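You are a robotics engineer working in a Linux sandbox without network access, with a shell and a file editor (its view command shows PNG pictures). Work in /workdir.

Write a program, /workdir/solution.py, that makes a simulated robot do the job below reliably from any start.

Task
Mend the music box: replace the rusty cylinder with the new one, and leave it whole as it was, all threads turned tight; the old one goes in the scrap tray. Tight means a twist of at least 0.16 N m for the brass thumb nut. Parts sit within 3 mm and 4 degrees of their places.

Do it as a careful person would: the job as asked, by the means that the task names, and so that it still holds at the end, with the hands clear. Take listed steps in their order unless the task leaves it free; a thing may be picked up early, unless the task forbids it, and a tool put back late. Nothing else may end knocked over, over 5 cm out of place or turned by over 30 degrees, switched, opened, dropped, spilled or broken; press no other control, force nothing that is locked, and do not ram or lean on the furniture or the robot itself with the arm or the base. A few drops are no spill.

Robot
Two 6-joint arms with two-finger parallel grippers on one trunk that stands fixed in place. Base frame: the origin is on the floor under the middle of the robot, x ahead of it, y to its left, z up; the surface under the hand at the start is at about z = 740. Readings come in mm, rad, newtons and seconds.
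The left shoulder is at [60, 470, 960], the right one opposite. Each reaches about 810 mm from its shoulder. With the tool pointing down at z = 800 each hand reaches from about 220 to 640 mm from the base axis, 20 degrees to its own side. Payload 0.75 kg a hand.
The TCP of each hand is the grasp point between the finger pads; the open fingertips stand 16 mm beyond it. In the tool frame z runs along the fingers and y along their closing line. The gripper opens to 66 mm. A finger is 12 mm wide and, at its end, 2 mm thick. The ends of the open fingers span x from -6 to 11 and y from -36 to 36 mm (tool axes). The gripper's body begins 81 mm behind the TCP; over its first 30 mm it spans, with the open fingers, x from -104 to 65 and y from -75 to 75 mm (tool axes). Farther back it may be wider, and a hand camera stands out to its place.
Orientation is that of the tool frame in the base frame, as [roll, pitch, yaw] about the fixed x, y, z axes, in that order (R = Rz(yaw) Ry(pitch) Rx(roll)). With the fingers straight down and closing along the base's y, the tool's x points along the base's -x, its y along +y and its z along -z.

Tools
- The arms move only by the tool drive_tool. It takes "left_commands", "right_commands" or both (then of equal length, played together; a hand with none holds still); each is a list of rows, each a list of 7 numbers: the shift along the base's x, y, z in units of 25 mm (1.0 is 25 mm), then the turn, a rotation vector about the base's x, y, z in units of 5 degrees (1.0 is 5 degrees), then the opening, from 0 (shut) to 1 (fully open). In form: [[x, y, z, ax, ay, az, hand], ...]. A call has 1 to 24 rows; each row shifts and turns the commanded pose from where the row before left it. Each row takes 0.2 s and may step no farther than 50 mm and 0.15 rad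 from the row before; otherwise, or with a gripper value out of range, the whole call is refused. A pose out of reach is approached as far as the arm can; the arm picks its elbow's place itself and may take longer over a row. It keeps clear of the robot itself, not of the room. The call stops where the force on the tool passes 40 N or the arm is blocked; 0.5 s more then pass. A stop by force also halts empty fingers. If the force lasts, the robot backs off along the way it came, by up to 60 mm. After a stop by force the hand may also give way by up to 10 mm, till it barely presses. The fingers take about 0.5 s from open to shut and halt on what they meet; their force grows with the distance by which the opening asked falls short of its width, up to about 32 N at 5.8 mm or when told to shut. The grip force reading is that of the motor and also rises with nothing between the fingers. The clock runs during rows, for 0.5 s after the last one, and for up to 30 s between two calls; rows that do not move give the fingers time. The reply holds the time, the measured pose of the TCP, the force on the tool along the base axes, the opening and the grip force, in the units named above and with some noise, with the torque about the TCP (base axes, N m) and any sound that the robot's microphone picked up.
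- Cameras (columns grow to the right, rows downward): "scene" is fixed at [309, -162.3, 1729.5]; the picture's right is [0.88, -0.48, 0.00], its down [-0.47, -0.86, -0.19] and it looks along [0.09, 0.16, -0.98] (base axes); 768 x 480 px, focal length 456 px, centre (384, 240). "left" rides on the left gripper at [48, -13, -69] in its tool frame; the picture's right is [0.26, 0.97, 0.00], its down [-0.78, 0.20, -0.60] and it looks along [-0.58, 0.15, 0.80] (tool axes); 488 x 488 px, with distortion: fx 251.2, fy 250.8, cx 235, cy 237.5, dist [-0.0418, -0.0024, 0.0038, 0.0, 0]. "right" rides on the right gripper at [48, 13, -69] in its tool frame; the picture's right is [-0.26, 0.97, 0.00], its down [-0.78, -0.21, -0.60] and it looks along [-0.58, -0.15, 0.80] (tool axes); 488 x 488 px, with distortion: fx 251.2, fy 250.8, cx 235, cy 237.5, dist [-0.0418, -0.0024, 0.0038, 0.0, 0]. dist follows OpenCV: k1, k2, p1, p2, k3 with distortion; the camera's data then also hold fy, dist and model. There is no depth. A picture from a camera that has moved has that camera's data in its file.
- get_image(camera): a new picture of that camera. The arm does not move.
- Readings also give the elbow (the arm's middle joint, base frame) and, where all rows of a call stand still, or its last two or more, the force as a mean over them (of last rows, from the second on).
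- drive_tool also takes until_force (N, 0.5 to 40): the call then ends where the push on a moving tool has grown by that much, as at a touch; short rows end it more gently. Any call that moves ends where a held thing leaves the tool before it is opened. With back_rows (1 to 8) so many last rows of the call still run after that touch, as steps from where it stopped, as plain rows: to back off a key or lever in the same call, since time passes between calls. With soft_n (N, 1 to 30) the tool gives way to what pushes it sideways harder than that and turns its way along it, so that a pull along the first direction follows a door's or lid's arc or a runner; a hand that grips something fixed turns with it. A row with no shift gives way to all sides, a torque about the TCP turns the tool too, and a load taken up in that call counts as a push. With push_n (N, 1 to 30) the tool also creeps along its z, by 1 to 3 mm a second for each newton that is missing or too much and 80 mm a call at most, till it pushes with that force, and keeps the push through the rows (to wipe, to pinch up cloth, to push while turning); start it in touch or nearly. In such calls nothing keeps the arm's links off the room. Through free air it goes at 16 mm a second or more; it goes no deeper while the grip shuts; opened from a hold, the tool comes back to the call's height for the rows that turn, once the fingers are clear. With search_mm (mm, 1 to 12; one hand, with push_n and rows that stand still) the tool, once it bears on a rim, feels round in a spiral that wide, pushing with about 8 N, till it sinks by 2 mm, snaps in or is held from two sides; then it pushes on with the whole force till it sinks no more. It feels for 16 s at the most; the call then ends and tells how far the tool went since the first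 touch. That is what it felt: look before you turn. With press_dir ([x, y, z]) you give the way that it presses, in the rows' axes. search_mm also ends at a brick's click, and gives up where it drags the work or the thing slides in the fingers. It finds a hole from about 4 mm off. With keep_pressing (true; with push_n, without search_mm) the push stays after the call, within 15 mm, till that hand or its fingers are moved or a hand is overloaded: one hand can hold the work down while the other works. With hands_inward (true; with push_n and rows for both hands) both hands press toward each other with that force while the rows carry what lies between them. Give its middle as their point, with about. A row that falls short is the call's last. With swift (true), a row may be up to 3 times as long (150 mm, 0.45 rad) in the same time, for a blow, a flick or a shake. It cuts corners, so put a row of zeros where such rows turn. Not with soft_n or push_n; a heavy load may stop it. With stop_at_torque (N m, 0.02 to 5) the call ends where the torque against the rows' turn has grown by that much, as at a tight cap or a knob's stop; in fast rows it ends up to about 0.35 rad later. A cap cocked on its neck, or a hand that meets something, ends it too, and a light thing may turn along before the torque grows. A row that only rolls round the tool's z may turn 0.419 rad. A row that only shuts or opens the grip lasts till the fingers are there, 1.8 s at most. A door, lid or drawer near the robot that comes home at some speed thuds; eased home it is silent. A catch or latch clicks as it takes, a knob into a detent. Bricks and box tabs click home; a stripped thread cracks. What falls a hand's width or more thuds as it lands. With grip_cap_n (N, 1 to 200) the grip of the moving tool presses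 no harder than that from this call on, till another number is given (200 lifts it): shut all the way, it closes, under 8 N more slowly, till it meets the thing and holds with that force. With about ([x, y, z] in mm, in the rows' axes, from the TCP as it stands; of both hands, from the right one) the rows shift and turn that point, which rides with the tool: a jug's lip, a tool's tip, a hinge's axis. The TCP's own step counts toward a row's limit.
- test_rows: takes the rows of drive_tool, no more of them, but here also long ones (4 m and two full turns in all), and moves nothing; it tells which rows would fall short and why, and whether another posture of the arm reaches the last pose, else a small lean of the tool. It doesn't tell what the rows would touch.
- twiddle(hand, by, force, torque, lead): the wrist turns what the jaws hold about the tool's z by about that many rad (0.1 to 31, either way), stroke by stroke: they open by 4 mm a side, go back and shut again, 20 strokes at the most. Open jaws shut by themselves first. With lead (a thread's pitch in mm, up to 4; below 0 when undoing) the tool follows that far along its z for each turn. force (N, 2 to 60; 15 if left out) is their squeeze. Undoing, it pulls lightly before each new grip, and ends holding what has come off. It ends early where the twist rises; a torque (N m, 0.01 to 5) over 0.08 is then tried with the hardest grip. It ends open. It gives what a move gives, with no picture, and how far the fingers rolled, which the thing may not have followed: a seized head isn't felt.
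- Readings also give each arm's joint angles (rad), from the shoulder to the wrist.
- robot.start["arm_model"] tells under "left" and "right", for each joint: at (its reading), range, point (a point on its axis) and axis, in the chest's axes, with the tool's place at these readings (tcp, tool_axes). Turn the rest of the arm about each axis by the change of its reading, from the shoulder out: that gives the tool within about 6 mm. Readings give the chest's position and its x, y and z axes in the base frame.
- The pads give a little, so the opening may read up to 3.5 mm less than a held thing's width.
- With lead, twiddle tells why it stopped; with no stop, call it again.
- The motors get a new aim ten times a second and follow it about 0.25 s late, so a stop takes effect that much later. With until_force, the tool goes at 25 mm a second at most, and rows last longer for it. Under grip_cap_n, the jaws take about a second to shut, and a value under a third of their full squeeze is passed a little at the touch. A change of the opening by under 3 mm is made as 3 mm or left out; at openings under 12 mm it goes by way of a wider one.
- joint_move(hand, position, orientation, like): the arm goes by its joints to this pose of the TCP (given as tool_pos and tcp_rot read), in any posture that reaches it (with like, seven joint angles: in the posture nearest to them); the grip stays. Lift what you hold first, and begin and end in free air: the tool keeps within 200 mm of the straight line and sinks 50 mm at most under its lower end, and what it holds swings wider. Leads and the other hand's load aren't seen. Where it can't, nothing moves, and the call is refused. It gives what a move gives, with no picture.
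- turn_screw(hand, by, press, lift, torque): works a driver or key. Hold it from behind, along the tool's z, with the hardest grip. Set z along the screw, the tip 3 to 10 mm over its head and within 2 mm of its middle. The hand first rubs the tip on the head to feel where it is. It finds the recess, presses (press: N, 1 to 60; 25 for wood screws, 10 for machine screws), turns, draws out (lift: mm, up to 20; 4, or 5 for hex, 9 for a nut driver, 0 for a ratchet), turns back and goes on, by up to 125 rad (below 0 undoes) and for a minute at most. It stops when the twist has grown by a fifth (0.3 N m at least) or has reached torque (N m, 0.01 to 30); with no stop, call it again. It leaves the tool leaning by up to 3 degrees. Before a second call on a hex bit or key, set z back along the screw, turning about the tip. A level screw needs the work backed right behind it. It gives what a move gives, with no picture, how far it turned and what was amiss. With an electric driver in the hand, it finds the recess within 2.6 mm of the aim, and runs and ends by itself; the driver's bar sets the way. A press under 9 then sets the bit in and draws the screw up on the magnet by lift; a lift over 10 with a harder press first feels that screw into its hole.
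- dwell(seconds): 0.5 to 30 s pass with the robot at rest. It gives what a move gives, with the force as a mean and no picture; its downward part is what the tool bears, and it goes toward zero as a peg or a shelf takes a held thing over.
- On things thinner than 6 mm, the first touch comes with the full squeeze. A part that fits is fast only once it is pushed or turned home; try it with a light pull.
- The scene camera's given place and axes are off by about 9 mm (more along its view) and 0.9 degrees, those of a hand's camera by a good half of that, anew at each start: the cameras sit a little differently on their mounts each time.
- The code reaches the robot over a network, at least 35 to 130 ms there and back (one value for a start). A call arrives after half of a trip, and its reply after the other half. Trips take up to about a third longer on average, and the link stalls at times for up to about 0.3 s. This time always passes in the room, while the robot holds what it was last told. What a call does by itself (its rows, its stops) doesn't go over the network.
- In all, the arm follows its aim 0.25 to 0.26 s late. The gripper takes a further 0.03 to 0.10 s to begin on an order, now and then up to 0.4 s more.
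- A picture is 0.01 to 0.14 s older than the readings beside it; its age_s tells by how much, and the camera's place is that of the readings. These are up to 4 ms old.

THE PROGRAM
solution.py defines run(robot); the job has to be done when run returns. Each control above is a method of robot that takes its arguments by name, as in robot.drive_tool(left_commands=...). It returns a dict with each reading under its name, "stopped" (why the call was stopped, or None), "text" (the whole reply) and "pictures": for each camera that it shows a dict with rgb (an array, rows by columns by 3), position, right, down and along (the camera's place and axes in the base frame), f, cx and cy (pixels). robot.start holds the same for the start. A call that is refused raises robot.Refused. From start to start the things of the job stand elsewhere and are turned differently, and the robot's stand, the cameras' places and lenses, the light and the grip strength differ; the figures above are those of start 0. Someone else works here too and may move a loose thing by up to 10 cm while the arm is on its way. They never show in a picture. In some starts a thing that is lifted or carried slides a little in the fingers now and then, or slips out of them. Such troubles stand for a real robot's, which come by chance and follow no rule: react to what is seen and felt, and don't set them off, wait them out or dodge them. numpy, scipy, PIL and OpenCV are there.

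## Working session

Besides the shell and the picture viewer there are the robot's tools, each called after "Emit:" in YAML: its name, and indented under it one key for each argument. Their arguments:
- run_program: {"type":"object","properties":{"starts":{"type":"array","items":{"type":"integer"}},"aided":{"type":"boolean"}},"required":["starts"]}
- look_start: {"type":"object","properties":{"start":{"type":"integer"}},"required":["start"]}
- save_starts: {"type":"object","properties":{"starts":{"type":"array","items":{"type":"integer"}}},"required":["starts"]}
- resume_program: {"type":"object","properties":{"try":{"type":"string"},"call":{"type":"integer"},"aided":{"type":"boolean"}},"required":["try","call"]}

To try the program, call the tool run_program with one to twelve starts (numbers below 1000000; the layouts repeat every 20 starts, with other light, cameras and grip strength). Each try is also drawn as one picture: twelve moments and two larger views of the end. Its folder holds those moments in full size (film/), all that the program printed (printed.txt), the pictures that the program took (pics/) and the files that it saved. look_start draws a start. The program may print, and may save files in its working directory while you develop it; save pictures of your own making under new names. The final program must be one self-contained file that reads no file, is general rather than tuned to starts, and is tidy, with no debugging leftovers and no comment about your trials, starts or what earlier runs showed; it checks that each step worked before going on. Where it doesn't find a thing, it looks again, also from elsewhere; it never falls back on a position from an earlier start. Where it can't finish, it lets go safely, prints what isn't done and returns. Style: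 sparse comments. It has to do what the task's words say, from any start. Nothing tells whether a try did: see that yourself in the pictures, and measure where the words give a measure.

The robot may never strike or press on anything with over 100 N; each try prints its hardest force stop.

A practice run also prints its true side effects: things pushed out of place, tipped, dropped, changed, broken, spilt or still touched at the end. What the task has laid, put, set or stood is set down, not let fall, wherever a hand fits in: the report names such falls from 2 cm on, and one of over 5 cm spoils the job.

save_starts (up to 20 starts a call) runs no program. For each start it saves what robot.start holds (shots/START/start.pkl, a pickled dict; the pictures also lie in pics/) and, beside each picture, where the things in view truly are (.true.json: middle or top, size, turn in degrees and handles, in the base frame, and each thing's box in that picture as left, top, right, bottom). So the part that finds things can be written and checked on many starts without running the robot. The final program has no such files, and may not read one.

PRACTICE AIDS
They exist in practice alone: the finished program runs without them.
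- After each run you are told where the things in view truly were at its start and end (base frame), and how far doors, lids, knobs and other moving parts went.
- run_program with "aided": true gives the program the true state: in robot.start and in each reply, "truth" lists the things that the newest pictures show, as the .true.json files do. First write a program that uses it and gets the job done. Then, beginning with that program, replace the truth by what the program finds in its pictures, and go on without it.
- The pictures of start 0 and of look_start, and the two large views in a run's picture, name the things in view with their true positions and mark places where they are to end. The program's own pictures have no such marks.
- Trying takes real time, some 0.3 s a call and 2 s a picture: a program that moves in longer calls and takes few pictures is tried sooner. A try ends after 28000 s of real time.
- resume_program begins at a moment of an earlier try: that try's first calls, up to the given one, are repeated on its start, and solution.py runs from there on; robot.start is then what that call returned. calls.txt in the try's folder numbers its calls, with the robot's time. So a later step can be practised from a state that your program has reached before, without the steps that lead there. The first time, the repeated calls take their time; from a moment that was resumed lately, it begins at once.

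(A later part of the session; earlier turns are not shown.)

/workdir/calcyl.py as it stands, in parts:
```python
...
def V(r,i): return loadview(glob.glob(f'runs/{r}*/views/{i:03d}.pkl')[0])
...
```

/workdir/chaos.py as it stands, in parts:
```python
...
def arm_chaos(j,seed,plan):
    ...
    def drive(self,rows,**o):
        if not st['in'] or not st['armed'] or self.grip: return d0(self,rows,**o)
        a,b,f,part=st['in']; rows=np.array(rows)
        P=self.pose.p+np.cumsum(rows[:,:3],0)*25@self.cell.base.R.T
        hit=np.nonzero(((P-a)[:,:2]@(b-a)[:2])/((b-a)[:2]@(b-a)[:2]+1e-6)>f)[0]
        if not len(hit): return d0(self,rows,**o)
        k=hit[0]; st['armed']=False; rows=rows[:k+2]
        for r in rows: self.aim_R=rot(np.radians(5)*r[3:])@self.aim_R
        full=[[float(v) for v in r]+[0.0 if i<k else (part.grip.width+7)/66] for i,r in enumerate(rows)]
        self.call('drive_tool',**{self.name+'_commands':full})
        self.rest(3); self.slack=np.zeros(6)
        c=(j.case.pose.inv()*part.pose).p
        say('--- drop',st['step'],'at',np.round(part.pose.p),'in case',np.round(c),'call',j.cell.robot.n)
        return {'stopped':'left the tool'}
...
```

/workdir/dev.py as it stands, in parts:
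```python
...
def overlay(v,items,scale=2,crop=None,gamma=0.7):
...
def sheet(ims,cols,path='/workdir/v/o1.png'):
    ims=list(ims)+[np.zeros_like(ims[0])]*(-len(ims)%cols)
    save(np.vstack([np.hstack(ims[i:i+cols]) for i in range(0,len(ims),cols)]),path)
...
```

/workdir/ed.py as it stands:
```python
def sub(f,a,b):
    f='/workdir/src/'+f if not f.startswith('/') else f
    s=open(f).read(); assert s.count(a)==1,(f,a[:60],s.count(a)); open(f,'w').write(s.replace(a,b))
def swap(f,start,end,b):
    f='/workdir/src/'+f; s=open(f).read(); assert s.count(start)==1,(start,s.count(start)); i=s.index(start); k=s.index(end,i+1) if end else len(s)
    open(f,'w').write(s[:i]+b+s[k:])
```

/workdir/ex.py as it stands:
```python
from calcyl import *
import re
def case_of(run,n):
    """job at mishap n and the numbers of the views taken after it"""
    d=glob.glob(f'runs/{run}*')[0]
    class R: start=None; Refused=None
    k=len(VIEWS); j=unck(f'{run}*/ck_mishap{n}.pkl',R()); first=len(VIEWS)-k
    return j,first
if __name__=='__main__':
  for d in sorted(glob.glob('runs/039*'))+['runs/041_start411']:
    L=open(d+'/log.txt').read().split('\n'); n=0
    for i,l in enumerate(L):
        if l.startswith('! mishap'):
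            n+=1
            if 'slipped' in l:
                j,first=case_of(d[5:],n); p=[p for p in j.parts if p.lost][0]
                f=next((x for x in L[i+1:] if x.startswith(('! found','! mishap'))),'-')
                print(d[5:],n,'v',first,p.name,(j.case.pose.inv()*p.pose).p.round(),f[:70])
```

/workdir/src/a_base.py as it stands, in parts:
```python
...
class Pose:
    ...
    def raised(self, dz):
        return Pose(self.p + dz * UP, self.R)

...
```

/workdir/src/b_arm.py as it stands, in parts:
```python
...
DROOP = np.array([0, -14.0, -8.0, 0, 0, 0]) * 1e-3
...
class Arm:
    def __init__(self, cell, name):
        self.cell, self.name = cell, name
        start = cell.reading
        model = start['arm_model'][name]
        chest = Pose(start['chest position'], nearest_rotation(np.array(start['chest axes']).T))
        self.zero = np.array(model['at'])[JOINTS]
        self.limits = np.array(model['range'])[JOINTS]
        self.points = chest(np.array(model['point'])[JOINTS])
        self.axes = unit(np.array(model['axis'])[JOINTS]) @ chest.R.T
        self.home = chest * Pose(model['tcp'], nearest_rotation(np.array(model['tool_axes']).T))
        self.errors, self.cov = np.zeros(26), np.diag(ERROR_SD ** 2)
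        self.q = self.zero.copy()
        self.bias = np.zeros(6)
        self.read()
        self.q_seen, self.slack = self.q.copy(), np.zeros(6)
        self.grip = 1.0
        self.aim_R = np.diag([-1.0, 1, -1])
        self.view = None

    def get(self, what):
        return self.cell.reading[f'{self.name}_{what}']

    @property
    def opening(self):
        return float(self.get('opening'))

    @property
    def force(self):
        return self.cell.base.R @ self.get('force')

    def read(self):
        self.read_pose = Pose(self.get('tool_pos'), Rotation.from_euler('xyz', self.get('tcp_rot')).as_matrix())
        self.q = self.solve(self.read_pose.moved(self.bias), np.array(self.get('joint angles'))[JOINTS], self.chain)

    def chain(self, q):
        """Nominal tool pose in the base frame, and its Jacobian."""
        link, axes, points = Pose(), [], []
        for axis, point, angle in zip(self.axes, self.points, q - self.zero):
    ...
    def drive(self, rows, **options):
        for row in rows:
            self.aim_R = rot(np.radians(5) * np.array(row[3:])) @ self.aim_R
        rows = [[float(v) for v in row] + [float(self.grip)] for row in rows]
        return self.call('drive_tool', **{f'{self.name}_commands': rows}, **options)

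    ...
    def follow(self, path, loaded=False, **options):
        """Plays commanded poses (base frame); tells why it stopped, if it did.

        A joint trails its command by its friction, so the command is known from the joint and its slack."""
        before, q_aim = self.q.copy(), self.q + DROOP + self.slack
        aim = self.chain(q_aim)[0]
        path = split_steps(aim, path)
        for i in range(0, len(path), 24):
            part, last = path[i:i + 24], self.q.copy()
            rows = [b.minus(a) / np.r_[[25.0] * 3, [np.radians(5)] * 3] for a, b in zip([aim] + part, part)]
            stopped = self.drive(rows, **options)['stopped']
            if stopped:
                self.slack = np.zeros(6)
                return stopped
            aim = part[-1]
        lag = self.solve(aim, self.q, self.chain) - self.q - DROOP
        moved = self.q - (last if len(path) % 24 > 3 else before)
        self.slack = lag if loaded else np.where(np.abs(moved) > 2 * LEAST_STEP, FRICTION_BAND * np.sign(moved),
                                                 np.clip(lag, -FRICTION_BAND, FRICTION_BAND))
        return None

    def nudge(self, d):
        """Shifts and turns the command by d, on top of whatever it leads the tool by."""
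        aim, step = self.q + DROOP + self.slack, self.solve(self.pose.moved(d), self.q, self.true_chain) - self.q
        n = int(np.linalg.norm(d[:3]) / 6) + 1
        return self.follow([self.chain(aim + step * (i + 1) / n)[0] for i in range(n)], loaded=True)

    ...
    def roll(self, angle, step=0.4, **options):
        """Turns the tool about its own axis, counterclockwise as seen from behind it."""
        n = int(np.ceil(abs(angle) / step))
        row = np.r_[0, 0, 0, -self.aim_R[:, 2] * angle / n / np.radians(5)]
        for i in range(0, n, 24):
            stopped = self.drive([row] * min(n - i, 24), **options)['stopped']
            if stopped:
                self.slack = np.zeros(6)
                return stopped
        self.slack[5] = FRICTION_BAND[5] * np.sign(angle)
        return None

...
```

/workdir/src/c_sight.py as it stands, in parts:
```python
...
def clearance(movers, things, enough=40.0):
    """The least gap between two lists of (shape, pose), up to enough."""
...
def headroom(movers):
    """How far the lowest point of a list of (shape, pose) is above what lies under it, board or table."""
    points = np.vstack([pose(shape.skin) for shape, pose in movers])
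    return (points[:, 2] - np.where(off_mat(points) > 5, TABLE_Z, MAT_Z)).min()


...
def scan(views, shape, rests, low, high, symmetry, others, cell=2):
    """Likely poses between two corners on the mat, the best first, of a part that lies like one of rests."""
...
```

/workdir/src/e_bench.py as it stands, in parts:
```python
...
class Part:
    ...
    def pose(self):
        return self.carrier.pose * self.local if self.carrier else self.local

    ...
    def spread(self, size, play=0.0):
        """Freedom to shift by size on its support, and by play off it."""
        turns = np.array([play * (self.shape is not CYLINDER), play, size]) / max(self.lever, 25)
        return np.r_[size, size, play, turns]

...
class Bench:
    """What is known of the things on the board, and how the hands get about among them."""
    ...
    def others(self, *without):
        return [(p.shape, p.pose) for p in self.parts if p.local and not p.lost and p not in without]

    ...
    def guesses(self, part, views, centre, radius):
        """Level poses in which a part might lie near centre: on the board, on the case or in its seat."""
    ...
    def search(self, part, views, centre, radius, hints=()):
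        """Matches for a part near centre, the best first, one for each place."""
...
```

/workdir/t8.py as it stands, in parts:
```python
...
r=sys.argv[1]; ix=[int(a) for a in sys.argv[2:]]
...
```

```bash
cd /workdir; grep " l n14 " -B3 runs/041_start407/log.txt | grep " l n" | awk '{print $1,$4,$10,$12}' | paste -sd' ' | fold -w 200 | awk 'NR<=3 || NR>=6'; L=runs/051_start256/log.txt;  awk '/^  c/ {n=substr($1,2)+0; if (n>254 && n<335 && $4!="n1") print}' $L | cut -c1-140; sed -n 1,3p runs/051_start256/calls.txt
```

```text
c136 n1 0.2 -2.65 c137 n14 0.4 2.64 c138 n1 0.3 2.64 c139 n5 0.1 2.64 c140 n14 0.6 -2.64 c145 n1 0.9 -2.65 c146 n14 1.0 2.65 c147 n1 1.0 2.65 c148 n5 0.9 2.65 c149 n14 0.6 -2.64 c154 n1 0.9 -2.64 c155
 n14 0.9 2.65 c156 n1 0.8 2.66 c157 n5 0.6 2.65 c158 n14 0.4 -2.64 c163 n1 0.4 -2.64 c164 n14 0.5 2.65 c165 n1 0.6 2.65 c166 n5 0.6 2.66 c167 n14 0.3 -2.66 c171 n1 0.8 -2.65 c172 n14 0.6 2.65 c173 n1 
0.6 2.65 c174 n5 0.5 2.65 c175 n14 0.5 -2.65 c181 n1 0.5 -2.65 c182 n14 0.5 2.65 c184 n1 0.8 2.65 c185 n1 0.9 2.65 c186 n5 0.3 2.65 c187 n14 0.2 -2.66 c192 n1 0.5 -2.64 c193 n14 0.3 2.65 c195 n1 0.7 2
 n1 0.8 2.64 c280 n5 0.8 2.64 c281 n14 0.5 -2.65 c286 n1 0.6 -2.65 c287 n14 0.6 2.64 c288 n1 0.7 2.64 c289 n5 0.4 2.65 c290 n14 0.3 -2.64 c295 n1 0.2 -2.66 c296 n14 0.4 2.64 c297 n1 0.4 2.64 c298 n5 0
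.6 2.65 c299 n14 0.5 -2.65 c304 n1 1.0 -2.65 c305 n14 1.4 2.64 c308 n1 1.3 2.65 c309 n1 1.0 2.65 c310 n5 1.0 2.65 c311 n14 0.7 -2.65 c316 n1 0.2 -2.65 c317 n14 0.2 2.65 c390 n1 31.6 -1.50 c391 n14 2.5
 -0.20 c687 n1 0.3 2.65 c688 n1 0.3 2.65 c689 n14 2.8 -2.69 c691 n1 2.4 -2.69 c692 n1 2.4 -2.69 c693 n5 2.9 -2.69 c694 n14 2.1 2.68 c697 n1 1.4 2.66 c698 n14 2.8 -2.69 c700 n1 2.7 -2.69 c701 n1 2.5 -2
.69 c702 n5 2.5 -2.69 c703 n14 0.2 2.69 c706 n1 1.5 2.65 c707 n14 3.1 -2.69 c709 n1 3.0 -2.69 c710 n1 3.0 -2.69 c711 n5 2.4 -2.69 c712 n14 0.2 2.68 c715 n1 1.7 2.65 c716 n14 3.4 -2.69 c718 n1 3.4 -2.6
9 c719 n1 3.3 -2.69 c720 n5 2.8 -2.69 c721 n14 0.4 2.69 c724 n1 1.7 2.65 c725 n14 2.7 -2.69 c727 n1 2.7 -2.69 c728 n1 2.7 -2.69 c729 n5 2.5 -2.69 c730 n14 0.1 2.68 c733 n1 1.6 2.65 c734 n14 2.6 -2.68 
c736 n1 2.6 -2.69 c737 n1 2.7 -2.69 c738 n5 2.5 -2.69 c739 n14 0.1 2.69 c742 n1 1.5 2.65 c743 n14 2.8 -2.69 c745 n1 2.8 -2.69 c746 n1 2.7 -2.70 c747 n5 2.6 -2.70 c748 n14 0.2 2.69 c909 n14 0.8 0.29 c9
39 n1 0.2 2.65 c940 n1 0.2 2.65 c941 n14 2.3 -2.68 c943 n1 2.1 -2.69 c944 n1 2.1 -2.68 c945 n5 2.3 -2.68 c946 n14 1.5 2.68 c949 n1 1.3 2.65 c950 n14 3.3 -2.69 c952 n1 3.2 -2.69 c953 n1 2.9 -2.69 c954 
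n5 3.0 -2.69 c955 n14 0.3 2.69 c958 n1 1.7 2.66 c959 n14 3.3 -2.68 c961 n1 3.3 -2.69 c962 n1 3.4 -2.69 c963 n5 2.9 -2.68 c964 n14 0.2 2.68 c967 n1 1.5 2.65 c968 n14 2.8 -2.69 c970 n1 2.9 -2.69 c971 n1
 3.1 -2.70 c972 n5 3.1 -2.69 c973 n14 0.1 2.68 c976 n1 1.5 2.65 c977 n14 2.8 -2.67 c979 n1 2.9 -2.68 c980 n1 2.9 -2.68 c981 n5 2.9 -2.68 c982 n14 0.3 2.68 c985 n1 1.4 2.66 c986 n14 2.9 -2.68 c988 n1 2
.9 -2.68 c989 n1 2.9 -2.69 c990 n5 3.0 -2.69 c991 n14 0.3 2.68 c996 n17 2.8 -2.68 c997 n1 2.7 -2.68 c998 n5 2.9 -2.68 c999 n14 0.3 2.68 c1111 n14 0.3 -0.04
  c256 t319 l n5 p   28.1  320.6  881.6 tilt 0.8 q5  2.53 op 30.1 F   0.1   0.0  -2.1 Tz -0.03 
  c258 t326 l n24 p   54.7  327.7  904.8 tilt 11.7 q5 -0.04 op 66.1 F  -3.1   1.7   0.4 Tz  0.00 
  c260 t330 l n5 p   60.5  348.9  821.5 tilt 2.4 q5 -0.03 op 66.1 F   0.8  -0.3   0.6 Tz  0.01 
  c262 t334 l n11 p    7.6  330.4  868.0 tilt 16.2 q5  1.46 op 66.1 F   2.3  -1.4  -1.3 Tz  0.03 
  c264 t338 l n12 p   82.5  289.9  858.7 tilt 11.4 q5 -0.03 op 66.1 F  -3.7   1.1   0.6 Tz -0.07 
  c266 t342 l n11 p   25.1  285.1  894.2 tilt 16.2 q5  1.39 op 66.1 F   3.9  -1.7  -0.1 Tz  0.02 
  c268 t347 l n12 p   45.1  238.5  888.6 tilt 11.5 q5 -0.03 op 66.1 F  -2.8   2.1  -1.0 Tz  0.02 
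  c270 t351 l n12 p  -22.9  265.2  895.5 tilt 15.9 q5  1.42 op 66.1 F   3.0  -1.1  -0.3 Tz  0.02 
  c272 t354 l n7 p   88.3  277.4  902.8 tilt 11.5 q5  0.49 op 66.1 F  -4.0   2.1  -1.2 Tz -0.01 
  c274 t361 l n8 p   -0.5  387.4  818.8 tilt 11.3 q5 -0.03 op 66.1 F   3.1  -0.4  -2.8 Tz  0.02 
  c276 t364 l n12 p  -39.0  384.6  824.9 tilt 16.0 q5  1.60 op 66.1 F   3.8  -0.8  -0.3 Tz  0.01 
  c278 t371 l n24 p  -20.6  390.3  823.2 tilt 10.3 q5 -1.07 op 66.1 F  -2.8  -0.2   1.1 Tz -0.01 
  c279 t372 l n6 p  -12.3  392.4  825.9 tilt 16.2 q5 -1.62 op 66.1 F   0.6   0.3   0.0 Tz  0.00 
  c282 t379 l n15 p   19.1  384.4  836.7 tilt 40.8 q5  0.10 op 66.1 F  -5.1   0.6   0.8 Tz  0.02 
  c285 t381 l n5 p   -3.4  383.3  788.0 tilt 41.6 q5  0.09 op 23.0 F   5.2  -0.3  -2.7 Tz -0.02 
  c287 t383 l n5 p  -11.5  382.5  779.7 tilt 41.2 q5  0.09 op 23.0 F   4.1  -0.5  -3.0 Tz -0.03 
  c299 t393 l n8 p  -21.4  382.8  787.1 tilt 41.2 q5  0.08 op 14.0 F   3.2  -0.3  -3.0 Tz  0.01 
  c301 t427 l n14 p   -8.0  377.8  804.4 tilt 42.7 q5 -0.21 op 14.0 F   0.3   0.6   1.6 Tz -0.02 
  c303 t430 l n10 p  -15.9  380.4  769.4 tilt 40.6 q5 -0.11 op 14.0 F  -1.7   0.3   1.9 Tz  0.06 
  c307 t435 l n5 p  -38.7  379.8  798.2 tilt 40.5 q5 -0.20 op 23.0 F   2.4  -1.2  -4.5 Tz -0.02 
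  c310 t439 l n8 p  -40.3  384.7  812.2 tilt 29.8 q5  0.22 op 65.7 F  -1.7   0.0  -2.6 Tz  0.04 
  c312 t442 l n10 p  -15.5  385.2  826.8 tilt 16.7 q5  1.59 op 65.7 F  -3.7   0.8   0.4 Tz -0.02 
  c314 t448 l n24 p    3.4  392.4  824.6 tilt 10.7 q5 -1.06 op 65.7 F  -0.4   0.1   1.0 Tz -0.03 
  c315 t450 l n6 p   10.0  394.0  825.5 tilt 16.4 q5 -1.60 op 65.7 F  -0.1   0.2   1.7 Tz -0.05 
  c318 t456 l n15 p   49.2  382.5  835.2 tilt 40.8 q5  0.10 op 65.7 F  -5.3   0.8  -0.3 Tz  0.03 
  c321 t458 l n5 p   27.8  383.3  780.6 tilt 41.4 q5  0.08 op 35.6 F   5.3  -0.5  -1.7 Tz -0.02 
  c323 t460 l n5 p   19.7  385.4  773.0 tilt 41.2 q5  0.09 op 35.6 F   4.6  -0.7  -2.0 Tz -0.03 
  c332 t468 l n8 p   10.1  383.7  779.6 tilt 41.6 q5  0.09 op 24.5 F   3.8   0.0  -3.6 Tz -0.01 
  c334 t478 l n5 p   13.0  383.6  849.6 tilt 41.2 q5  0.10 op 24.5 F   0.3   0.5  -2.1 Tz -0.03 
1 3.2 s drive_tool
2 4.2 s drive_tool
3 4.2 s get_image
```

```bash
cd /workdir; python3 - <<'E'
import sys; sys.path.insert(0,'/workdir')
from ed import *
sub('b_arm.py',"""        self.aim_R = np.diag([-1.0, 1, -1])
""","")
sub('b_arm.py',"""        for row in rows:
            self.aim_R = rot(np.radians(5) * np.array(row[3:])) @ self.aim_R
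""","")
sub('b_arm.py',"""    @property
    def foot(self):
""","""    @property
    def aim(self):
        \"\"\"The commanded joints. Each trails its command by its droop and its slack.\"\"\"
        return self.q + DROOP + self.slack

    @property
    def foot(self):
""")
sub('b_arm.py',"""tells why it stopped, if it did.

        A joint trails its command by its friction, so the command is known from the joint and its slack.\"\"\"
        before, q_aim = self.q.copy(), self.q + DROOP + self.slack
        aim = self.chain(q_aim)[0]
""","""tells why it stopped, if it did.\"\"\"
        before, aim = self.q.copy(), self.chain(self.aim)[0]
""")
sub('b_arm.py',"aim, step = self.q + DROOP + self.slack, self.solve","aim, step = self.aim, self.solve")
sub('b_arm.py',"-self.aim_R[:, 2] * angle","-self.chain(self.aim)[0].R[:, 2] * angle")
sub('/workdir/chaos.py',"        for r in rows: self.aim_R=rot(np.radians(5)*r[3:])@self.aim_R\n","")
E
grep -n "^!\|> find\|look v" runs/051_start257/log.txt | sed -n 8,50p | cut -c1-120; cat t8.py
```

```text
51: > find r new cylinder   
64:  look v4 grid 4635 0.99 [ 0.15  0.11 -0.36 -0.02  0.04  0.  ]
79:  look v5 grid 5133 0.99 [ 0.23  0.34  1.01 -0.    0.    0.05]
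94:  look v6 grid 2845 0.98 [ 0.68  0.43 -0.19  0.09  0.02 -0.08]
110:  look v7 grid 4108 0.98 [-0.1   0.36 -0.36  0.01 -0.07 -0.06]
125:! examine new cylinder n952 0.46 t1 [ -54.13 -217.46  760.  ]
126:! found new cylinder [ -54.13 -217.46  760.  ] tilt 1
127: > find l cover  
132:  look v8 grid 3253 0.97 [-2.86  1.32 -0.07 -0.46 -0.1  -0.01]
141:  look v9 grid 2106 0.99 [-0.1  -0.38  0.35  0.01 -0.08  0.05]
150:  look v10 grid 2115 0.98 [ 0.62  0.18  0.44 -0.1   0.21 -0.23]
160:  look v11 grid 1635 1.00 [-0.14 -0.94  0.28 -0.03 -0.01 -0.07]
169:! examine cover n1143 0.60 t0 [  2.03  39.86 830.75]
170:! found cover [  2.03  39.86 830.75] tilt 0
178:  look v12 grid 1918 0.99 [ 0.16  0.1  -0.03  0.01 -0.01  0.  ]
181:  look v13 grid 1127 1.00 [ 0.32 -0.45  0.26  0.03  0.04  0.09]
193:  look v14 grid 748 1.00 [-0.22  0.15 -0.09 -0.12 -0.    0.13]
231:! mishap in open Failed('the cover has slipped from the fingers') call 58
237: > find l cover  
240:  look v15 grid 3401 1.00 [ 0.1   0.69 -0.02 -0.05  0.03  0.03]
257:  look v16 grid 2172 1.00 [-2.06  0.08 -0.69  0.23 -0.05  0.03]
275:  look v17 grid 2005 0.99 [-1.7  -1.23  0.07 -0.04 -0.47  0.02]
290:  look v18 grid 2302 0.99 [-1.46 -1.21 -1.51 -0.01 -0.52  0.04]
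308:  look v19 grid 1309 0.99 [-0.2   0.23 -0.18 -0.17 -0.12 -0.03]
326:  look v20 grid 1398 1.00 [ 0.36  0.6   0.12 -0.03 -0.01  0.09]
343:  look v21 grid 2037 1.00 [-2.33 -0.61 -0.41  0.06 -0.4   0.02]
360:  look v22 grid 3478 0.99 [-0.22 -0.5  -0.29  0.02 -0.03  0.29]
378:  look v23 grid 3662 0.99 [ 0.85  0.47  0.05 -0.1   0.1  -0.09]
396:  look v24 grid 1849 0.99 [-2.55 -0.21 -1.27  0.03 -0.47 -0.03]
415:  look v25 grid 2423 0.98 [-2.99  0.35 -0.45 -0.07 -0.63 -0.02]
435:  look v26 grid 2222 0.99 [-1.4  -0.32 -0.23  0.07 -0.32  0.03]
453:  look v27 grid 1757 0.99 [ 0.82 -0.2  -0.18  0.07  0.12  0.12]
472:  look v28 grid 2761 0.99 [-0.34 -0.11 -0.14  0.06 -0.04 -0.03]
491:  look v29 grid 4387 0.98 [ 0.36 -0.26 -0.19  0.01  0.03  0.02]
512:  look v30 grid 1923 0.96 [-0.06 -0.49  0.01 -0.03  0.03  0.03]
528:  look v31 grid 4002 0.99 [ 0.39 -0.2   0.02  0.15  0.05  0.01]
544:  look v32 grid 1764 0.99 [-1.75  0.14 -0.29 -0.11 -0.19  0.05]
560:  look v33 grid 1458 0.97 [-0.31 -0.24  0.23  0.01 -0.1   0.13]
577:  look v34 grid 2109 0.97 [-0.7  -0.66 -0.01  0.01 -0.1   0.  ]
595:! examine cover n1055 0.27 t54 [ 55.15 -58.68 876.98]
598:  look v35 grid 1507 0.99 [-0.91  0.33 -0.45  0.03 -0.27 -0.01]
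616:  look v36 grid 1383 0.97 [-0.43 -0.56  0.08  0.09 -0.12  0.09]
634:  look v37 grid 2209 0.97 [-0.38 -0.39  0.01 -0.04 -0.08  0.01]
from calcyl import *
r=sys.argv[1]; ix=[int(a) for a in sys.argv[2:]]
ims=[]
for i in ix:
    im=(255*(V(r,i).rgb/255.)**.7).astype(np.uint8); im=cv2.resize(im,(400,400),interpolation=cv2.INTER_AREA); cv2.putText(im,str(i),(4,16),0,.6,(255,255,0),2); ims.append(im)
sheet(ims,4)
```

```bash
cd /workdir; python3 t8.py 051_start257 15 16 17 18; sed -n 240,290p runs/051_start257/log.txt | cut -c1-120
```

```text
  look v15 grid 3401 1.00 [ 0.1   0.69 -0.02 -0.05  0.03  0.03]
   fit v15 cover    s5.0 share 0.18 n 330 d  -6.5   2.0   0.0 |   0.0   0.0  -0.2
   fit v15 cover    s5.0 share 0.21 n 342 d   0.6   1.5   0.0 |   0.0   0.0  -2.1
   fit v15 cover    s5.0 share 0.19 n 300 d   0.4  -4.2   0.0 |   0.0   0.0  -2.0
   fit v15 cover    s5.0 share 0.14 n 375 d  -1.3  -1.1   0.0 |   0.0   0.0  -1.1
   fit v15 cover    s5.0 share 0.34 n 224 d -10.6   7.4   6.0 |  -6.0   1.9  -7.0
   fit v15 cover    s5.0 share 0.20 n 492 d  -8.6   6.7   2.2 |  -2.2  -8.5  -0.7
   fit v15 cover    s5.0 share 0.42 n 448 d  -5.0   7.6   9.5 |   2.6  -0.8   0.0
   fit v15 cover    s5.0 share 0.44 n 173 d   4.9  -2.3 -12.4 |   2.9   2.5   4.0
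   fit v15 cover    s5.0 share 0.39 n 481 d  -7.1   8.7  10.6 |   0.8  -0.6  -1.5
   fit v15 cover    s5.0 share 0.19 n 455 d   0.8 -10.6  -8.5 |  -8.4 -11.9  -0.7
   fit v15 cover    s5.0 share 0.21 n 434 d  -2.2  -1.5  -5.9 |  -5.2 -10.1   1.3
   fit v15 cover    s5.0 share 0.22 n 478 d   0.0  -2.6  -6.1 |  -2.4 -10.3   4.9
   fit v15 cover    s5.0 share 0.43 n 173 d   9.0  -1.5 -11.7 |  -7.5   2.5  -7.9
   fit v15 cover    s5.0 share 0.38 n 503 d  -6.0   9.6   8.9 |   2.5  -0.7   0.0
 > travel l [ 89.3  48.6 971.8]
  c64 t107 l n6 p   91.4   47.4  975.2 tilt 16.0 q5 -0.06 op 65.9 F  -1.0   1.5   0.4 Tz  0.03 
  look v16 grid 2172 1.00 [-2.06  0.08 -0.69  0.23 -0.05  0.03]
   fit v16 cover    s5.0 share 0.12 n 409 d   2.5   5.1   0.0 |   0.0   0.0  -0.3
   fit v16 cover    s5.0 share 0.10 n 376 d  -1.9  -0.4   0.0 |   0.0   0.0  -0.7
   fit v16 cover    s5.0 share 0.13 n 421 d   2.5   4.1   0.0 |   0.0   0.0  -1.3
   fit v16 cover    s5.0 share 0.18 n 382 d  -0.2   1.1   0.0 |   0.0   0.0  -1.8
   fit v16 cover    s5.0 share 0.17 n 414 d  -6.1   6.2  10.2 |   1.1   7.4  -2.1
   fit v16 cover    s5.0 share 0.52 n 403 d  -4.5   9.0  21.6 |  -0.4   7.3  -3.3
   fit v16 cover    s5.0 share 0.52 n 413 d  -1.2   7.3  17.0 |  -1.4   7.4  -4.0
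   fit v16 cover    s5.0 share 0.26 n 418 d  -1.4   4.1   4.9 |   1.7   0.9  -1.1
   fit v16 cover    s5.0 share 0.50 n 400 d  -3.7   8.2  17.9 |  -1.6   7.4  -4.2
   fit v16 cover    s5.0 share 0.49 n 433 d  -2.5  -3.3  14.5 |  -2.5   6.7   0.1
   fit v16 cover    s5.0 share 0.51 n 372 d  -3.5   3.1  16.8 |   3.0   7.1  -0.3
   fit v16 cover    s5.0 share 0.27 n 464 d  -0.3   2.7   5.5 |   4.8  -0.1   1.0
   fit v16 cover    s5.0 share 0.27 n 407 d   3.3   0.6  -3.4 |   6.5  -0.3   2.5
   fit v16 cover    s5.0 share 0.22 n 462 d   2.2   6.7   2.6 |   3.4  -3.5   0.1
   fit v16 cover    s5.0 share 0.22 n 458 d  -1.3   5.4   7.7 |   6.2  -3.0   1.9
 > travel l [ 76.4  40.9 963.6]
  c66 t113 l n2 p   73.7   42.8  959.2 tilt 24.5 q5 -0.05 op 65.9 F   3.5  -4.7  -0.6 Tz  0.03 
  look v17 grid 2005 0.99 [-1.7  -1.23  0.07 -0.04 -0.47  0.02]
   fit v17 cover    s5.0 share 0.13 n 435 d  -0.3  -4.0   0.0 |   0.0   0.0  -0.6
   fit v17 cover    s5.0 share 0.49 n 404 d   0.6   1.5  10.5 |  -3.5   2.9  -3.7
   fit v17 cover    s5.0 share 0.49 n 468 d   1.4   3.7   1.3 |   2.6   1.0   1.0
   fit v17 cover    s5.0 share 0.48 n 432 d   1.6   1.9  -0.5 |   1.7   1.1   0.2
   fit v17 cover    s5.0 share 0.51 n 445 d   0.7   0.5   2.0 |  -0.0   2.1   1.2
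   fit v17 cover    s5.0 share 0.43 n 479 d  -2.5   0.1   3.1 |   0.7   1.2  -0.7
   fit v17 cover    s5.0 share 0.52 n 402 d  -0.1   2.8   0.7 |  -0.8   2.1   0.5
   fit v17 cover    s5.0 share 0.51 n 444 d  -0.1   0.9   2.9 |  -2.0   2.2  -0.6
   fit v17 cover    s5.0 share 0.51 n 409 d  -1.7  -2.2   1.0 |  -0.5   2.1   0.8
   fit v17 cover    s5.0 share 0.47 n 420 d  -2.8   0.5   7.9 |  -4.5   2.4  -3.0
   fit v17 cover    s5.0 share 0.48 n 395 d   1.6  -6.0   0.4 |  -2.1   2.2  -0.7
   fit v17 cover    s5.0 share 0.50 n 393 d  -5.5  -2.8   9.2 |  -2.8   1.5   0.0
 > travel l [ 57.8  41.7 974.1]
  c68 t120 l n7 p   58.4   40.4  977.9 tilt 25.9 q5  0.74 op 65.9 F  -2.8   3.1  -0.5 Tz  0.00 
  look v18 grid 2302 0.99 [-1.46 -1.21 -1.51 -0.01 -0.52  0.04]
```

View /workdir/v/o1.png

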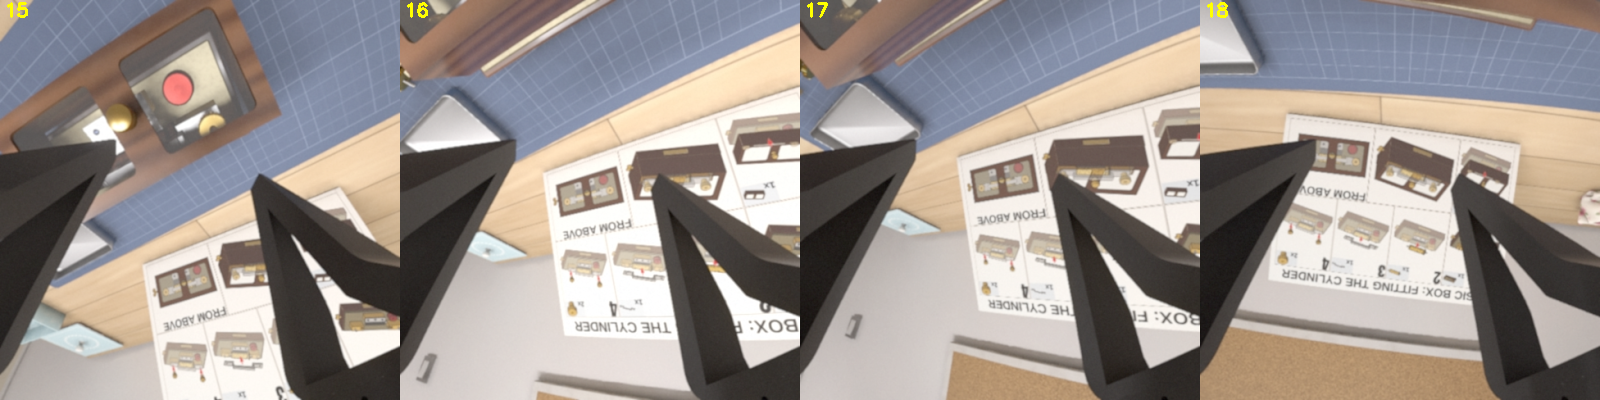

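```bash
cd /workdir; cat > t38.py <<'E'
from ex import *
import time,dev
dev.LOGF[0]=open('/tmp/log','w')
print=builtins.print
r='051_start257'
j,first=case_of(r,1); part=[p for p in j.parts if p.lost][0]; c=part.pose(part.middle)*(1,1,0)+746*UP; print(c,first,j.case.pose.p)
f0=Bench.fit; A=[]
def f(self,*a,**k):
    x=f0(self,*a,**k); A.append(x); return x
Bench.fit=f
v=V(r,first)
F=j.search(part,[v],c,130)
things=j.things(part)
for x in A:
    P=j.case.pose.inv()*x.pose
    print('%.2f n%d'%(x.share,x.count),P.p.round(),np.degrees(Rotation.from_matrix(P.R).as_euler('xyz')).round(),'gap %.1f %.1f'%(clearance([(COVER,x.pose)],things),headroom([(COVER,x.pose)])),x in F)
A.sort(key=lambda x:-x.share*min(x.count/300,1))
sheet([overlay(v,[(COVER,x.pose)],1) for x in A[:3]],3)
E
python3 t38.py; grep -n "def clearance" -A16 src/*.py | cut -d- -f3-
```

```text
[  6.39  87.56 746.  ] 15 [  2.24  40.01 746.  ]
0.18 n330 [-1. -7. 39.] [ 0.  0. -0.] gap -2.9 39.0 True
0.21 n342 [-21. -25.  39.] [  0.   0. 179.] gap -2.8 39.0 True
0.19 n300 [ -3. -26.  39.] [  0.   0. 179.] gap -2.8 39.0 False
0.14 n375 [-19. -11.  39.] [  0.   0. 179.] gap -3.0 39.0 False
0.29 n224 [30. 74. 68.] [-48.   4.   5.] gap 4.4 16.1 False
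0.15 n492 [21. 55. 84.] [-38.   7.  12.] gap -0.2 34.6 True
0.37 n448 [14. 74. 72.] [  45.   -3. -176.] gap 4.5 24.7 True
0.34 n481 [29. 73. 73.] [-45.   1.   2.] gap 4.6 29.3 False
0.13 n425 [23. 67. 73.] [-32.  -6.  -0.] gap -4.1 29.7 False
0.14 n455 [36. 66. 74.] [ 33.   7. 178.] gap -3.0 27.6 False
0.16 n434 [ 3. 64. 76.] [  35.    4. -179.] gap -2.5 33.7 True
0.33 n503 [36. 75. 71.] [  45.   -3. -176.] gap 3.8 24.1 True
0.38 n173 [ 3. 70. 70.] [-49.   2.   4.] gap 3.4 21.1 False
0.39 n175 [ 1. 71. 70.] [-49.   3.   4.] gap 3.3 19.7 False
src/c_sight.py:83:def clearance(movers, things, enough=40.0):
    """The least gap between two lists of (shape, pose), up to enough."""
    least = enough
    for pair in itertools.product(movers, things):
        for (a, at), (b, where) in (pair, pair[::-1]):
            points = (where.inv() * at)(a.skin)
            points = points[np.all((points > b.skin.min(0) - enough) & (points < b.skin.max(0) + enough), axis=1)]
            if len(points):
                least = min(least, b.distance(points).min())
    return least


def headroom(movers):
    """How far the lowest point of a list of (shape, pose) is above what lies under it, board or table."""
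    points = np.vstack([pose(shape.skin) for shape, pose in movers])
    return (points[:, 2] - np.where(off_mat(points) > 5, TABLE_Z, MAT_Z)).min()
```

View /workdir/v/o1.png

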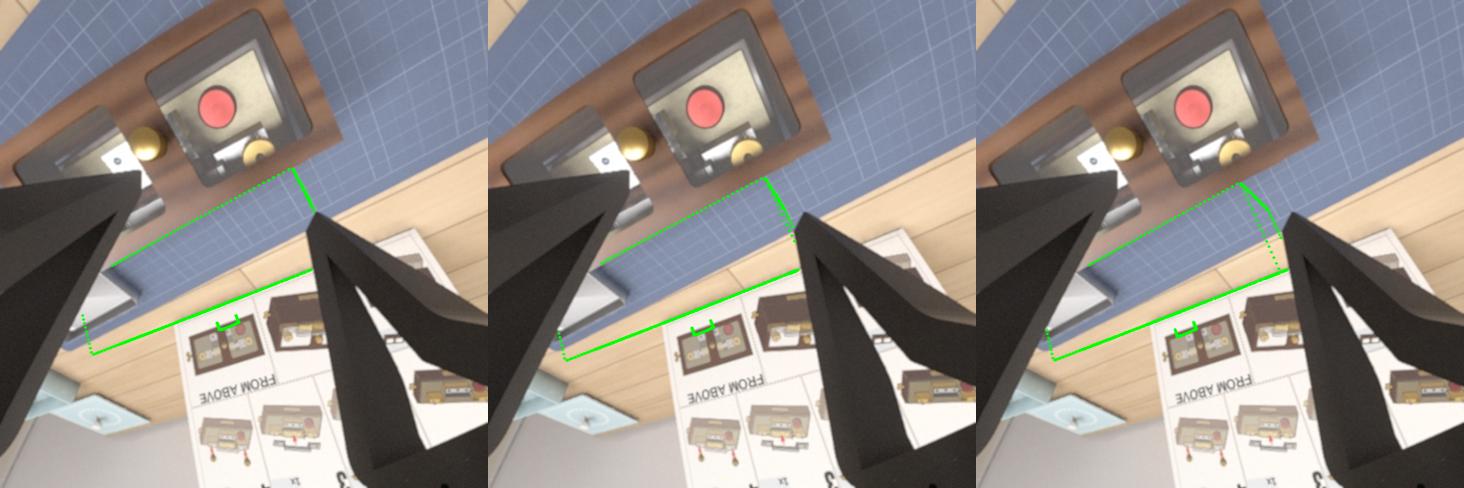

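```bash
cd /workdir; sed -n '/^class Sighting/,$p' src/c_sight.py
```

```text
class Sighting:
    """The visible edges of a part in one view, with the picture's contrast across each."""

    def __init__(self, view, shape, pose, others, reach):
        eye = view.pose.p
        points, tangents = shape.edges(pose.inv()(eye))
        world = pose(points)
        uv = view.project(world)
        keep = view.contains(uv, 4) & (unit(world - eye) @ view.pose.R[:, 2] > 0.45)
        keep[keep] = ~shape.hides(points[keep], pose.inv()(eye))
        fingers = (hand_shape(round(view.opening), False), view.tool, 0.3)
        for other, where, margin in [(s, p, -0.25) for s, p in others] + [fingers]:
            keep[keep] = ~other.hides(where.inv()(world[keep]), where.inv()(eye), margin)
        self.view, self.points, self.uv = view, points[keep], uv[keep]
        along = view.project(pose(self.points + 0.1 * tangents[keep])) - self.uv
        self.normals = unit(along[:, ::-1] * [-1, 1])
        self.steps = np.arange(-reach, reach + 0.01, 0.5)
        self.contrast = np.zeros((len(self.points), len(self.steps)))
        if len(self.points):
            across = self.uv[:, None] + np.arange(-reach - 1.5, reach + 1.51, 0.5)[:, None] * self.normals[:, None]
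            profile = sum(view.sample(across + k * unit(along)[:, None]) for k in (-1.5, 0, 1.5)) / 3
            step = (profile[:, 6:] + profile[:, 5:-1] + profile[:, 4:-2]
                    - profile[:, :-6] - profile[:, 1:-5] - profile[:, 2:-4]) / 3
            across = across[:, 3:-3]
            self.contrast = np.linalg.norm(step, axis=2) / view.sample(across, view.light) * view.contains(across, 1)

    def offsets(self, pose):
        return ((self.view.project(pose(self.points)) - self.uv) * self.normals).sum(1)

    def slopes(self, pose):
        at = self.offsets(pose)
        return np.stack([(self.offsets(pose.moved(d * 1e-3)) - at) * 1e3 for d in np.eye(6)], 1)

    def peaks(self):
        c = self.contrast
        left, mid, right = c[:, :-2], c[:, 1:-1], c[:, 2:]
        is_peak = (mid > left) & (mid >= right) & (mid > 0.06)
        where = self.steps[1:-1] + 0.25 * (left - right) / np.minimum(left - 2 * mid + right, -1e-6)
        return where, is_peak * mid / (mid + 0.15)


class Fit:
    """A part's pose as matched to its edges in some views, with how well it matches."""

    def __init__(self, views, shape, guess, spread, others=(), frame=None):
        """spread: how far the guess may be off along and about the axes of frame (by default its own)."""
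        frame, spread = frame or guess, np.array(spread, float)
        basis = np.kron(np.eye(2), frame.R)
        basis[:3, 3:] = np.cross(frame.R.T, guess.p - frame.p).T
        basis = (basis * spread)[:, spread > 0]
        self.pose, self.share, self.count = guess, 0.0, 0
        x = self.search(views, shape, others, basis)
        for widths in ((2.0, 1.5, 1.2), (1.0, 0.8, 0.8)):
            self.pose = guess.moved(basis @ x)
            seen = [Sighting(view, shape, self.pose, others, 4) for view in views]
            where, strength = [np.vstack(a) for a in zip(*[s.peaks() for s in seen])]
            J, x0 = np.vstack([s.slopes(self.pose) for s in seen]) @ basis, x.copy()
            for width in np.repeat(widths, 3):
                e = where - (J @ (x - x0))[:, None]
                w = strength * np.exp(-0.5 * (e / width) ** 2)
                w /= w.sum(1, keepdims=True) + 0.25
                info = J.T @ (J * w.sum(1)[:, None]) + np.eye(len(x))
                x = x + np.linalg.solve(info, J.T @ (w * e).sum(1) - x)
        self.pose = guess.moved(basis @ x)
        hits = (strength * np.exp(-0.5 * (e / 0.8) ** 2)).max(1, initial=0)
        self.count, self.share = len(e), hits.sum() / max(len(e), 10)
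        self.guess, self.basis, self.spread, self.x, self.info = guess, basis, spread, x, info

    def temper(self, drift):
        """Weighs the match against a guess that is good to drift, unless the part has plainly moved."""
        prior = np.diag((np.array(drift)[self.spread > 0] / self.spread[self.spread > 0]) ** 2)
        surprise = np.linalg.solve(prior + 25 * np.linalg.inv(self.info), self.x)
        if self.x @ surprise < 12:
            self.pose = self.guess.moved(self.basis @ prior @ surprise)
        return self

    def search(self, views, shape, others, basis):
        """Tries poses all over the spread, closing in on the best."""
        seen = [Sighting(view, shape, self.pose, others, 1) for view in views]
        J = np.vstack([s.slopes(self.pose) for s in seen]) @ basis
        n = basis.shape[1]
        if len(J) < 10:
            return np.zeros(n)
        reach = int(np.clip(1.5 * np.linalg.norm(J, axis=1).max(), 4, 60))
        contrast = np.vstack([Sighting(view, shape, self.pose, others, reach).contrast for view in views])
        every = max(len(J) // 250, 1)
        contrast, J = (contrast / (contrast + 0.2))[::every].astype(np.float32), J[::every]
        rng, rows = np.random.default_rng(0), np.arange(len(J))
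        xs = np.vstack([np.zeros(n), rng.uniform(-1.2, 1.2, (1500, n))])
        for size in (0.25, 0.12, 0.06, 0.03, 0):
            blurred = cv2.GaussianBlur(contrast, (0, 0), max(size * reach / 2, 1.0), sigmaY=0.01)
            index = np.clip(np.round(2 * (xs @ J.T + reach)).astype(int), 0, 4 * reach)
            score = blurred[rows, index].mean(1) - 0.01 * (xs ** 2).sum(1)
            best = xs[np.argsort(-score)[:20]]
            xs = np.vstack([best, (best + size * rng.normal(size=(30, 20, n)) * 0.7).reshape(-1, n)])
        return best[0]


def edge_map(views, xs, ys, z, others):
    """Seen from above at one level: how strong an edge is for each of eight directions."""
    X, Y = np.meshgrid(xs, ys, indexing='ij')
    points = np.dstack([X, Y, np.full_like(X, z)])
    total, weight = np.zeros((8,) + X.shape, np.float32), np.zeros(X.shape, np.float32)
    for view in views:
        uv = view.project(points)
        rays = unit(points - view.pose.p)
        seen = view.sees(uv) & (rays @ view.pose.R[:, 2] > 0.45) & (rays[..., 2] < -0.4)
        for other, where in others:
            if where(other.skin)[:, 2].max() > z:
                seen[seen] = ~other.hides(where.inv()(points[seen]), where.inv()(view.pose.p), 1.0)
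        image, light = view.sample(uv), view.sample(uv, view.light)
        bare = cv2.erode(is_blue(image).astype(np.uint8), np.ones((3, 3), np.uint8)) > 0
        gx, gy = cv2.Sobel(image, -1, 0, 1) / 4, cv2.Sobel(image, -1, 1, 0) / 4
        r = np.array([np.linalg.norm(gx * np.cos(a) + gy * np.sin(a), axis=2) for a in np.arange(8) * np.pi / 8])
        r = np.maximum(r - 1.5 * np.roll(r, 4, 0), 0) / light * ~bare
        total += np.array([cv2.dilate(m, np.ones((2, 2), np.uint8)) for m in r / (r + 0.12)]) * seen
        weight += seen
    return np.array([cv2.GaussianBlur(m, (0, 0), 0.8) for m in (total + 0.001) / (weight + 0.01)])


def scan(views, shape, rests, low, high, symmetry, others, cell=2):
    """Likely poses between two corners on the mat, the best first, of a part that lies like one of rests."""
    pad = int(max(np.linalg.norm(rest(shape.skin)[:, :2], axis=1).max() for rest in rests) / cell) + 2
    xs, ys = [np.arange(a - pad * cell, b + pad * cell, 2.0) for a, b in zip(low, high)]
    n, found = cell // 2, []
    nx, ny = len(xs[::n]) - 2 * pad, len(ys[::n]) - 2 * pad

    @functools.cache
    def edges_at(z):
        maps = [cv2.dilate(m, np.ones((n, n)), anchor=(0, 0)) for m in edge_map(views, xs, ys, z, others)]
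        return (255 * np.array(maps)[:, ::n, ::n]).astype(np.uint16)

    for rest in rests:
        eye, up = rest.inv()(rest.p + 1e4 * UP), rest.R.T @ UP
        points, tangents = shape.edges(eye)
        keep = (np.abs(tangents @ up) < 0.6) & ~shape.hides(points, eye) & (shape.distance(points + 3 * up) > 0.3)
        every = max(keep.sum() // 90, 1)
        points, tangents = rest(points[keep][::every]), tangents[keep][::every] @ rest.R.T
        maps = [edges_at(z) for z in 1.5 * cell * np.round(points[:, 2] / cell / 1.5)]
        period = symmetry if abs(up[2]) > 0.99 else 2 * np.pi
        yaws = np.linspace(0, period, max(int(period * pad / 2.5), 1), endpoint=False)
        scores = np.zeros((len(yaws), nx, ny), np.uint16)
        for score, yaw in zip(scores, yaws):
            index = pad + np.round(points @ rot(yaw * UP).T / cell).astype(int)
            bins = np.round((np.arctan2(tangents[:, 1], tangents[:, 0]) + yaw) * 8 / np.pi + 4).astype(int) % 8
            for (i, j, _), level, direction in zip(index, maps, bins):
                score += level[direction, i:i + nx, j:j + ny]
        for _ in range(6 if symmetry else 3):
            k, i, j = np.unravel_index(scores.argmax(), scores.shape)
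            pose = flat(xs[n * (i + pad)], ys[n * (j + pad)], 0, yaws[k]) * rest
            found.append((scores[k, i, j] / len(points), pose))
            near = np.abs(wrap(yaws - yaws[k], period or 1)) < max(0.3, 8 / pad)
            scores[near, max(i - 5, 0):i + 6, max(j - 5, 0):j + 6] = 0
    return [pose for _, pose in sorted(found, key=lambda item: -item[0])]
```

```bash
cd /workdir; cat > t39.py <<'E'
from ex import *
import time,dev
dev.LOGF[0]=open('/tmp/log','w')
print=builtins.print
r='051_start257'
j,first=case_of(r,1); part=[p for p in j.parts if p.lost][0]; c=part.pose(part.middle)*(1,1,0)+746*UP
v=V(r,first); things=j.things(part)
def show(t,pose,x=None):
    P=j.case.pose.inv()*pose
    print(t,'%.2f n%d'%(x.share,x.count) if x else '',P.p.round(),np.degrees(Rotation.from_matrix(P.R).as_euler('xyz')).round(),'gap %.1f %.1f'%(clearance([(COVER,pose)],things),headroom([(COVER,pose)])))
for g in j.guesses(part,[v],c,130):
    x=j.fit(part,[v],g,part.spread(5)); show('level',x.pose,x)
    for k in range(3):
        x=j.fit(part,[v],x.pose,(8,8,12,.15,.1,.05)); show('   free',x.pose,x)
found = scan([v], part.shape, [pose.raised(MAT_Z) for pose in LEANING[part.shape]], c[:2] - 130, c[:2] + 130, part.period, j.others(part), 4)
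print(len(found),len(LEANING[COVER]))
k=0
for i,g in enumerate(found):
    if g.tilt<0.65 and k<8: show(i,g); k+=1
E
python3 t39.py
```

```text
level 0.18 n330 [-1. -7. 39.] [ 0.  0. -0.] gap -2.9 39.0
   free 0.30 n314 [  7. -19.  47.] [-6. -8. -1.] gap -11.3 25.6
   free 0.30 n315 [  7. -19.  47.] [-6. -8. -1.] gap -11.3 25.5
   free 0.30 n315 [  7. -19.  47.] [-6. -8. -1.] gap -11.3 25.5
level 0.21 n342 [-21. -25.  39.] [  0.   0. 179.] gap -2.8 39.0
   free 0.49 n352 [-11. -10.  42.] [-18.   8. 180.] gap -15.4 8.2
   free 0.61 n348 [-11. -10.  43.] [-18.   8. 179.] gap -15.4 8.4
   free 0.61 n348 [-11. -10.  43.] [-18.   8. 179.] gap -15.4 8.4
level 0.19 n300 [ -3. -26.  39.] [  0.   0. 179.] gap -2.8 39.0
   free 0.29 n314 [  2. -13.  40.] [-14.   8. 179.] gap -14.6 8.9
   free 0.35 n302 [  6. -12.  42.] [-15.   8. 179.] gap -14.0 10.2
   free 0.35 n302 [  6. -12.  42.] [-15.   8. 179.] gap -14.0 10.1
level 0.14 n375 [-19. -11.  39.] [  0.   0. 179.] gap -3.0 39.0
   free 0.22 n374 [-11. -13.  39.] [  1.   6. 180.] gap -10.0 24.8
   free 0.23 n371 [-10. -15.  42.] [  3.   8. 179.] gap -10.8 23.5
   free 0.22 n369 [-11. -16.  43.] [  3.   8. 179.] gap -10.5 23.7
474 79
7  [-10.  -6.  43.] [-23.  10. 180.] gap -18.5 0.0
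12  [-21.  -2.  43.] [23.  0.  4.] gap -15.5 20.0
15  [-21.  -2.  43.] [ -23.    0. -176.] gap -15.5 20.0
26  [-19. -17.  32.] [11.  0. -0.] gap -11.8 20.0
35  [-13.   2.  23.] [ -23.    0. -176.] gap -18.7 0.0
40  [-17.   2.  23.] [23.  0.  4.] gap -18.7 -0.0
46  [-19. -17.  32.] [-11.   0. 180.] gap -11.8 20.0
60  [ -4. -11.  61.] [-23.  19. 176.] gap -17.0 0.0
```

```bash
cd /workdir; sed -n '1,/^def clearance/p' src/c_sight.py
```

```text
class Shape:
    """A part in its own axes: convex solids that hide things, and the edges it is known by."""

    def __init__(self):
        self.solids, self.points, self.tangents, self.flanks = [], [], [], []
        self.skin = np.zeros((0, 3))

    def solid(self, corners):
        hull = ConvexHull(corners)
        self.solids.append(np.unique(hull.equations.round(6), axis=0))
        pairs = {tuple(sorted(pair)) for face in hull.simplices for pair in itertools.combinations(face, 2)}
        skin = np.vstack([self.skin] + [np.linspace(a, b, int(np.linalg.norm(b - a) / 5) + 2)
                                        for a, b in hull.points[np.array(sorted(pairs))]])
        self.skin = skin[np.unique(np.round(skin / 2.5), axis=0, return_index=True)[1]]
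        return self

    def box(self, xs, ys, zs):
        return self.solid(list(itertools.product(xs, ys, zs)))

    def line(self, a, b, gap=2.0):
        a, b = np.array(a, float), np.array(b, float)
        n = max(int(np.linalg.norm(b - a) / gap), 2)
        self.points += list(a + (b - a) * ((np.arange(n) + 0.5) / n)[:, None])
        self.tangents += [unit(b - a)] * n
        return self

    def frame(self, xs, ys, z, cut=0.5, gap=2.0):
        for x in xs:
            self.line((x, ys[0] + cut, z), (x, ys[1] - cut, z), gap)
        for y in ys:
            self.line((xs[0] + cut, y, z), (xs[1] - cut, y, z), gap)
        return self

    def block(self, xs, ys, zs, gap=2.0, foot=False):
        self.box(xs, ys, zs).frame(xs, ys, zs[1], gap=gap)
        for x, y in itertools.product(xs, ys):
            self.line((x, y, zs[0] + 0.5), (x, y, zs[1] - 0.5), gap)
        return self.frame(xs, ys, zs[0], gap=gap) if foot else self

    def ring(self, centre, radius, axis=2, gap=1.5):
        out = spokes(axis, max(int(2 * np.pi * radius / gap), 12))
        self.points += list(centre + radius * out)
        self.tangents += list(np.cross(np.eye(3)[axis], out))
        return self

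    def drum(self, a, b, radius, ends=(0, 1), gap=1.5):
        a, b = np.array(a, float), np.array(b, float)
        axis = np.abs(b - a).argmax()
        self.solid(np.vstack([a + radius * spokes(axis, 16), b + radius * spokes(axis, 16)]))
        self.flanks.append((a, b, radius, gap))
        for end in ends:
            self.ring((a, b)[end], radius, axis, gap)
        return self

    def edges(self, eye):
        """Edge points and their directions, as seen from eye."""
        flanks = Shape()
        for a, b, radius, gap in self.flanks:
            axis = unit(b - a)
            out = eye - a - axis * ((eye - a) @ axis)
            k = radius / max(np.linalg.norm(out), 1e-6)
            for side in (1, -1) if k < 0.9 else ():
                d = radius * (k * unit(out) + side * np.sqrt(1 - k * k) * np.cross(axis, unit(out)))
                flanks.line(a + d, b + d, gap)
        return np.array(self.points + flanks.points), np.array(self.tangents + flanks.tangents)

    def hides(self, points, eye, margin=-0.25):
        hidden = np.zeros(len(points), bool)
        for faces in self.solids:
            start = points @ faces[:, :3].T + faces[:, 3] - margin
            rate = (eye - points) @ faces[:, :3].T
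            t = -start / np.where(np.abs(rate) < 1e-9, 1e-9, rate)
            hidden |= np.where(rate <= -1e-9, t, 0).max(1) < np.minimum(np.where(rate > -1e-9, t, 1).min(1), 1)
        return hidden

    def distance(self, points):
        """At most the distance from each point to the shape; below zero inside it."""
        starts = np.cumsum([0] + [len(faces) for faces in self.solids[:-1]])
        faces = np.vstack(self.solids)
        return np.maximum.reduceat(points @ faces[:, :3].T + faces[:, 3], starts, axis=1).min(1)


def clearance(movers, things, enough=40.0):
```

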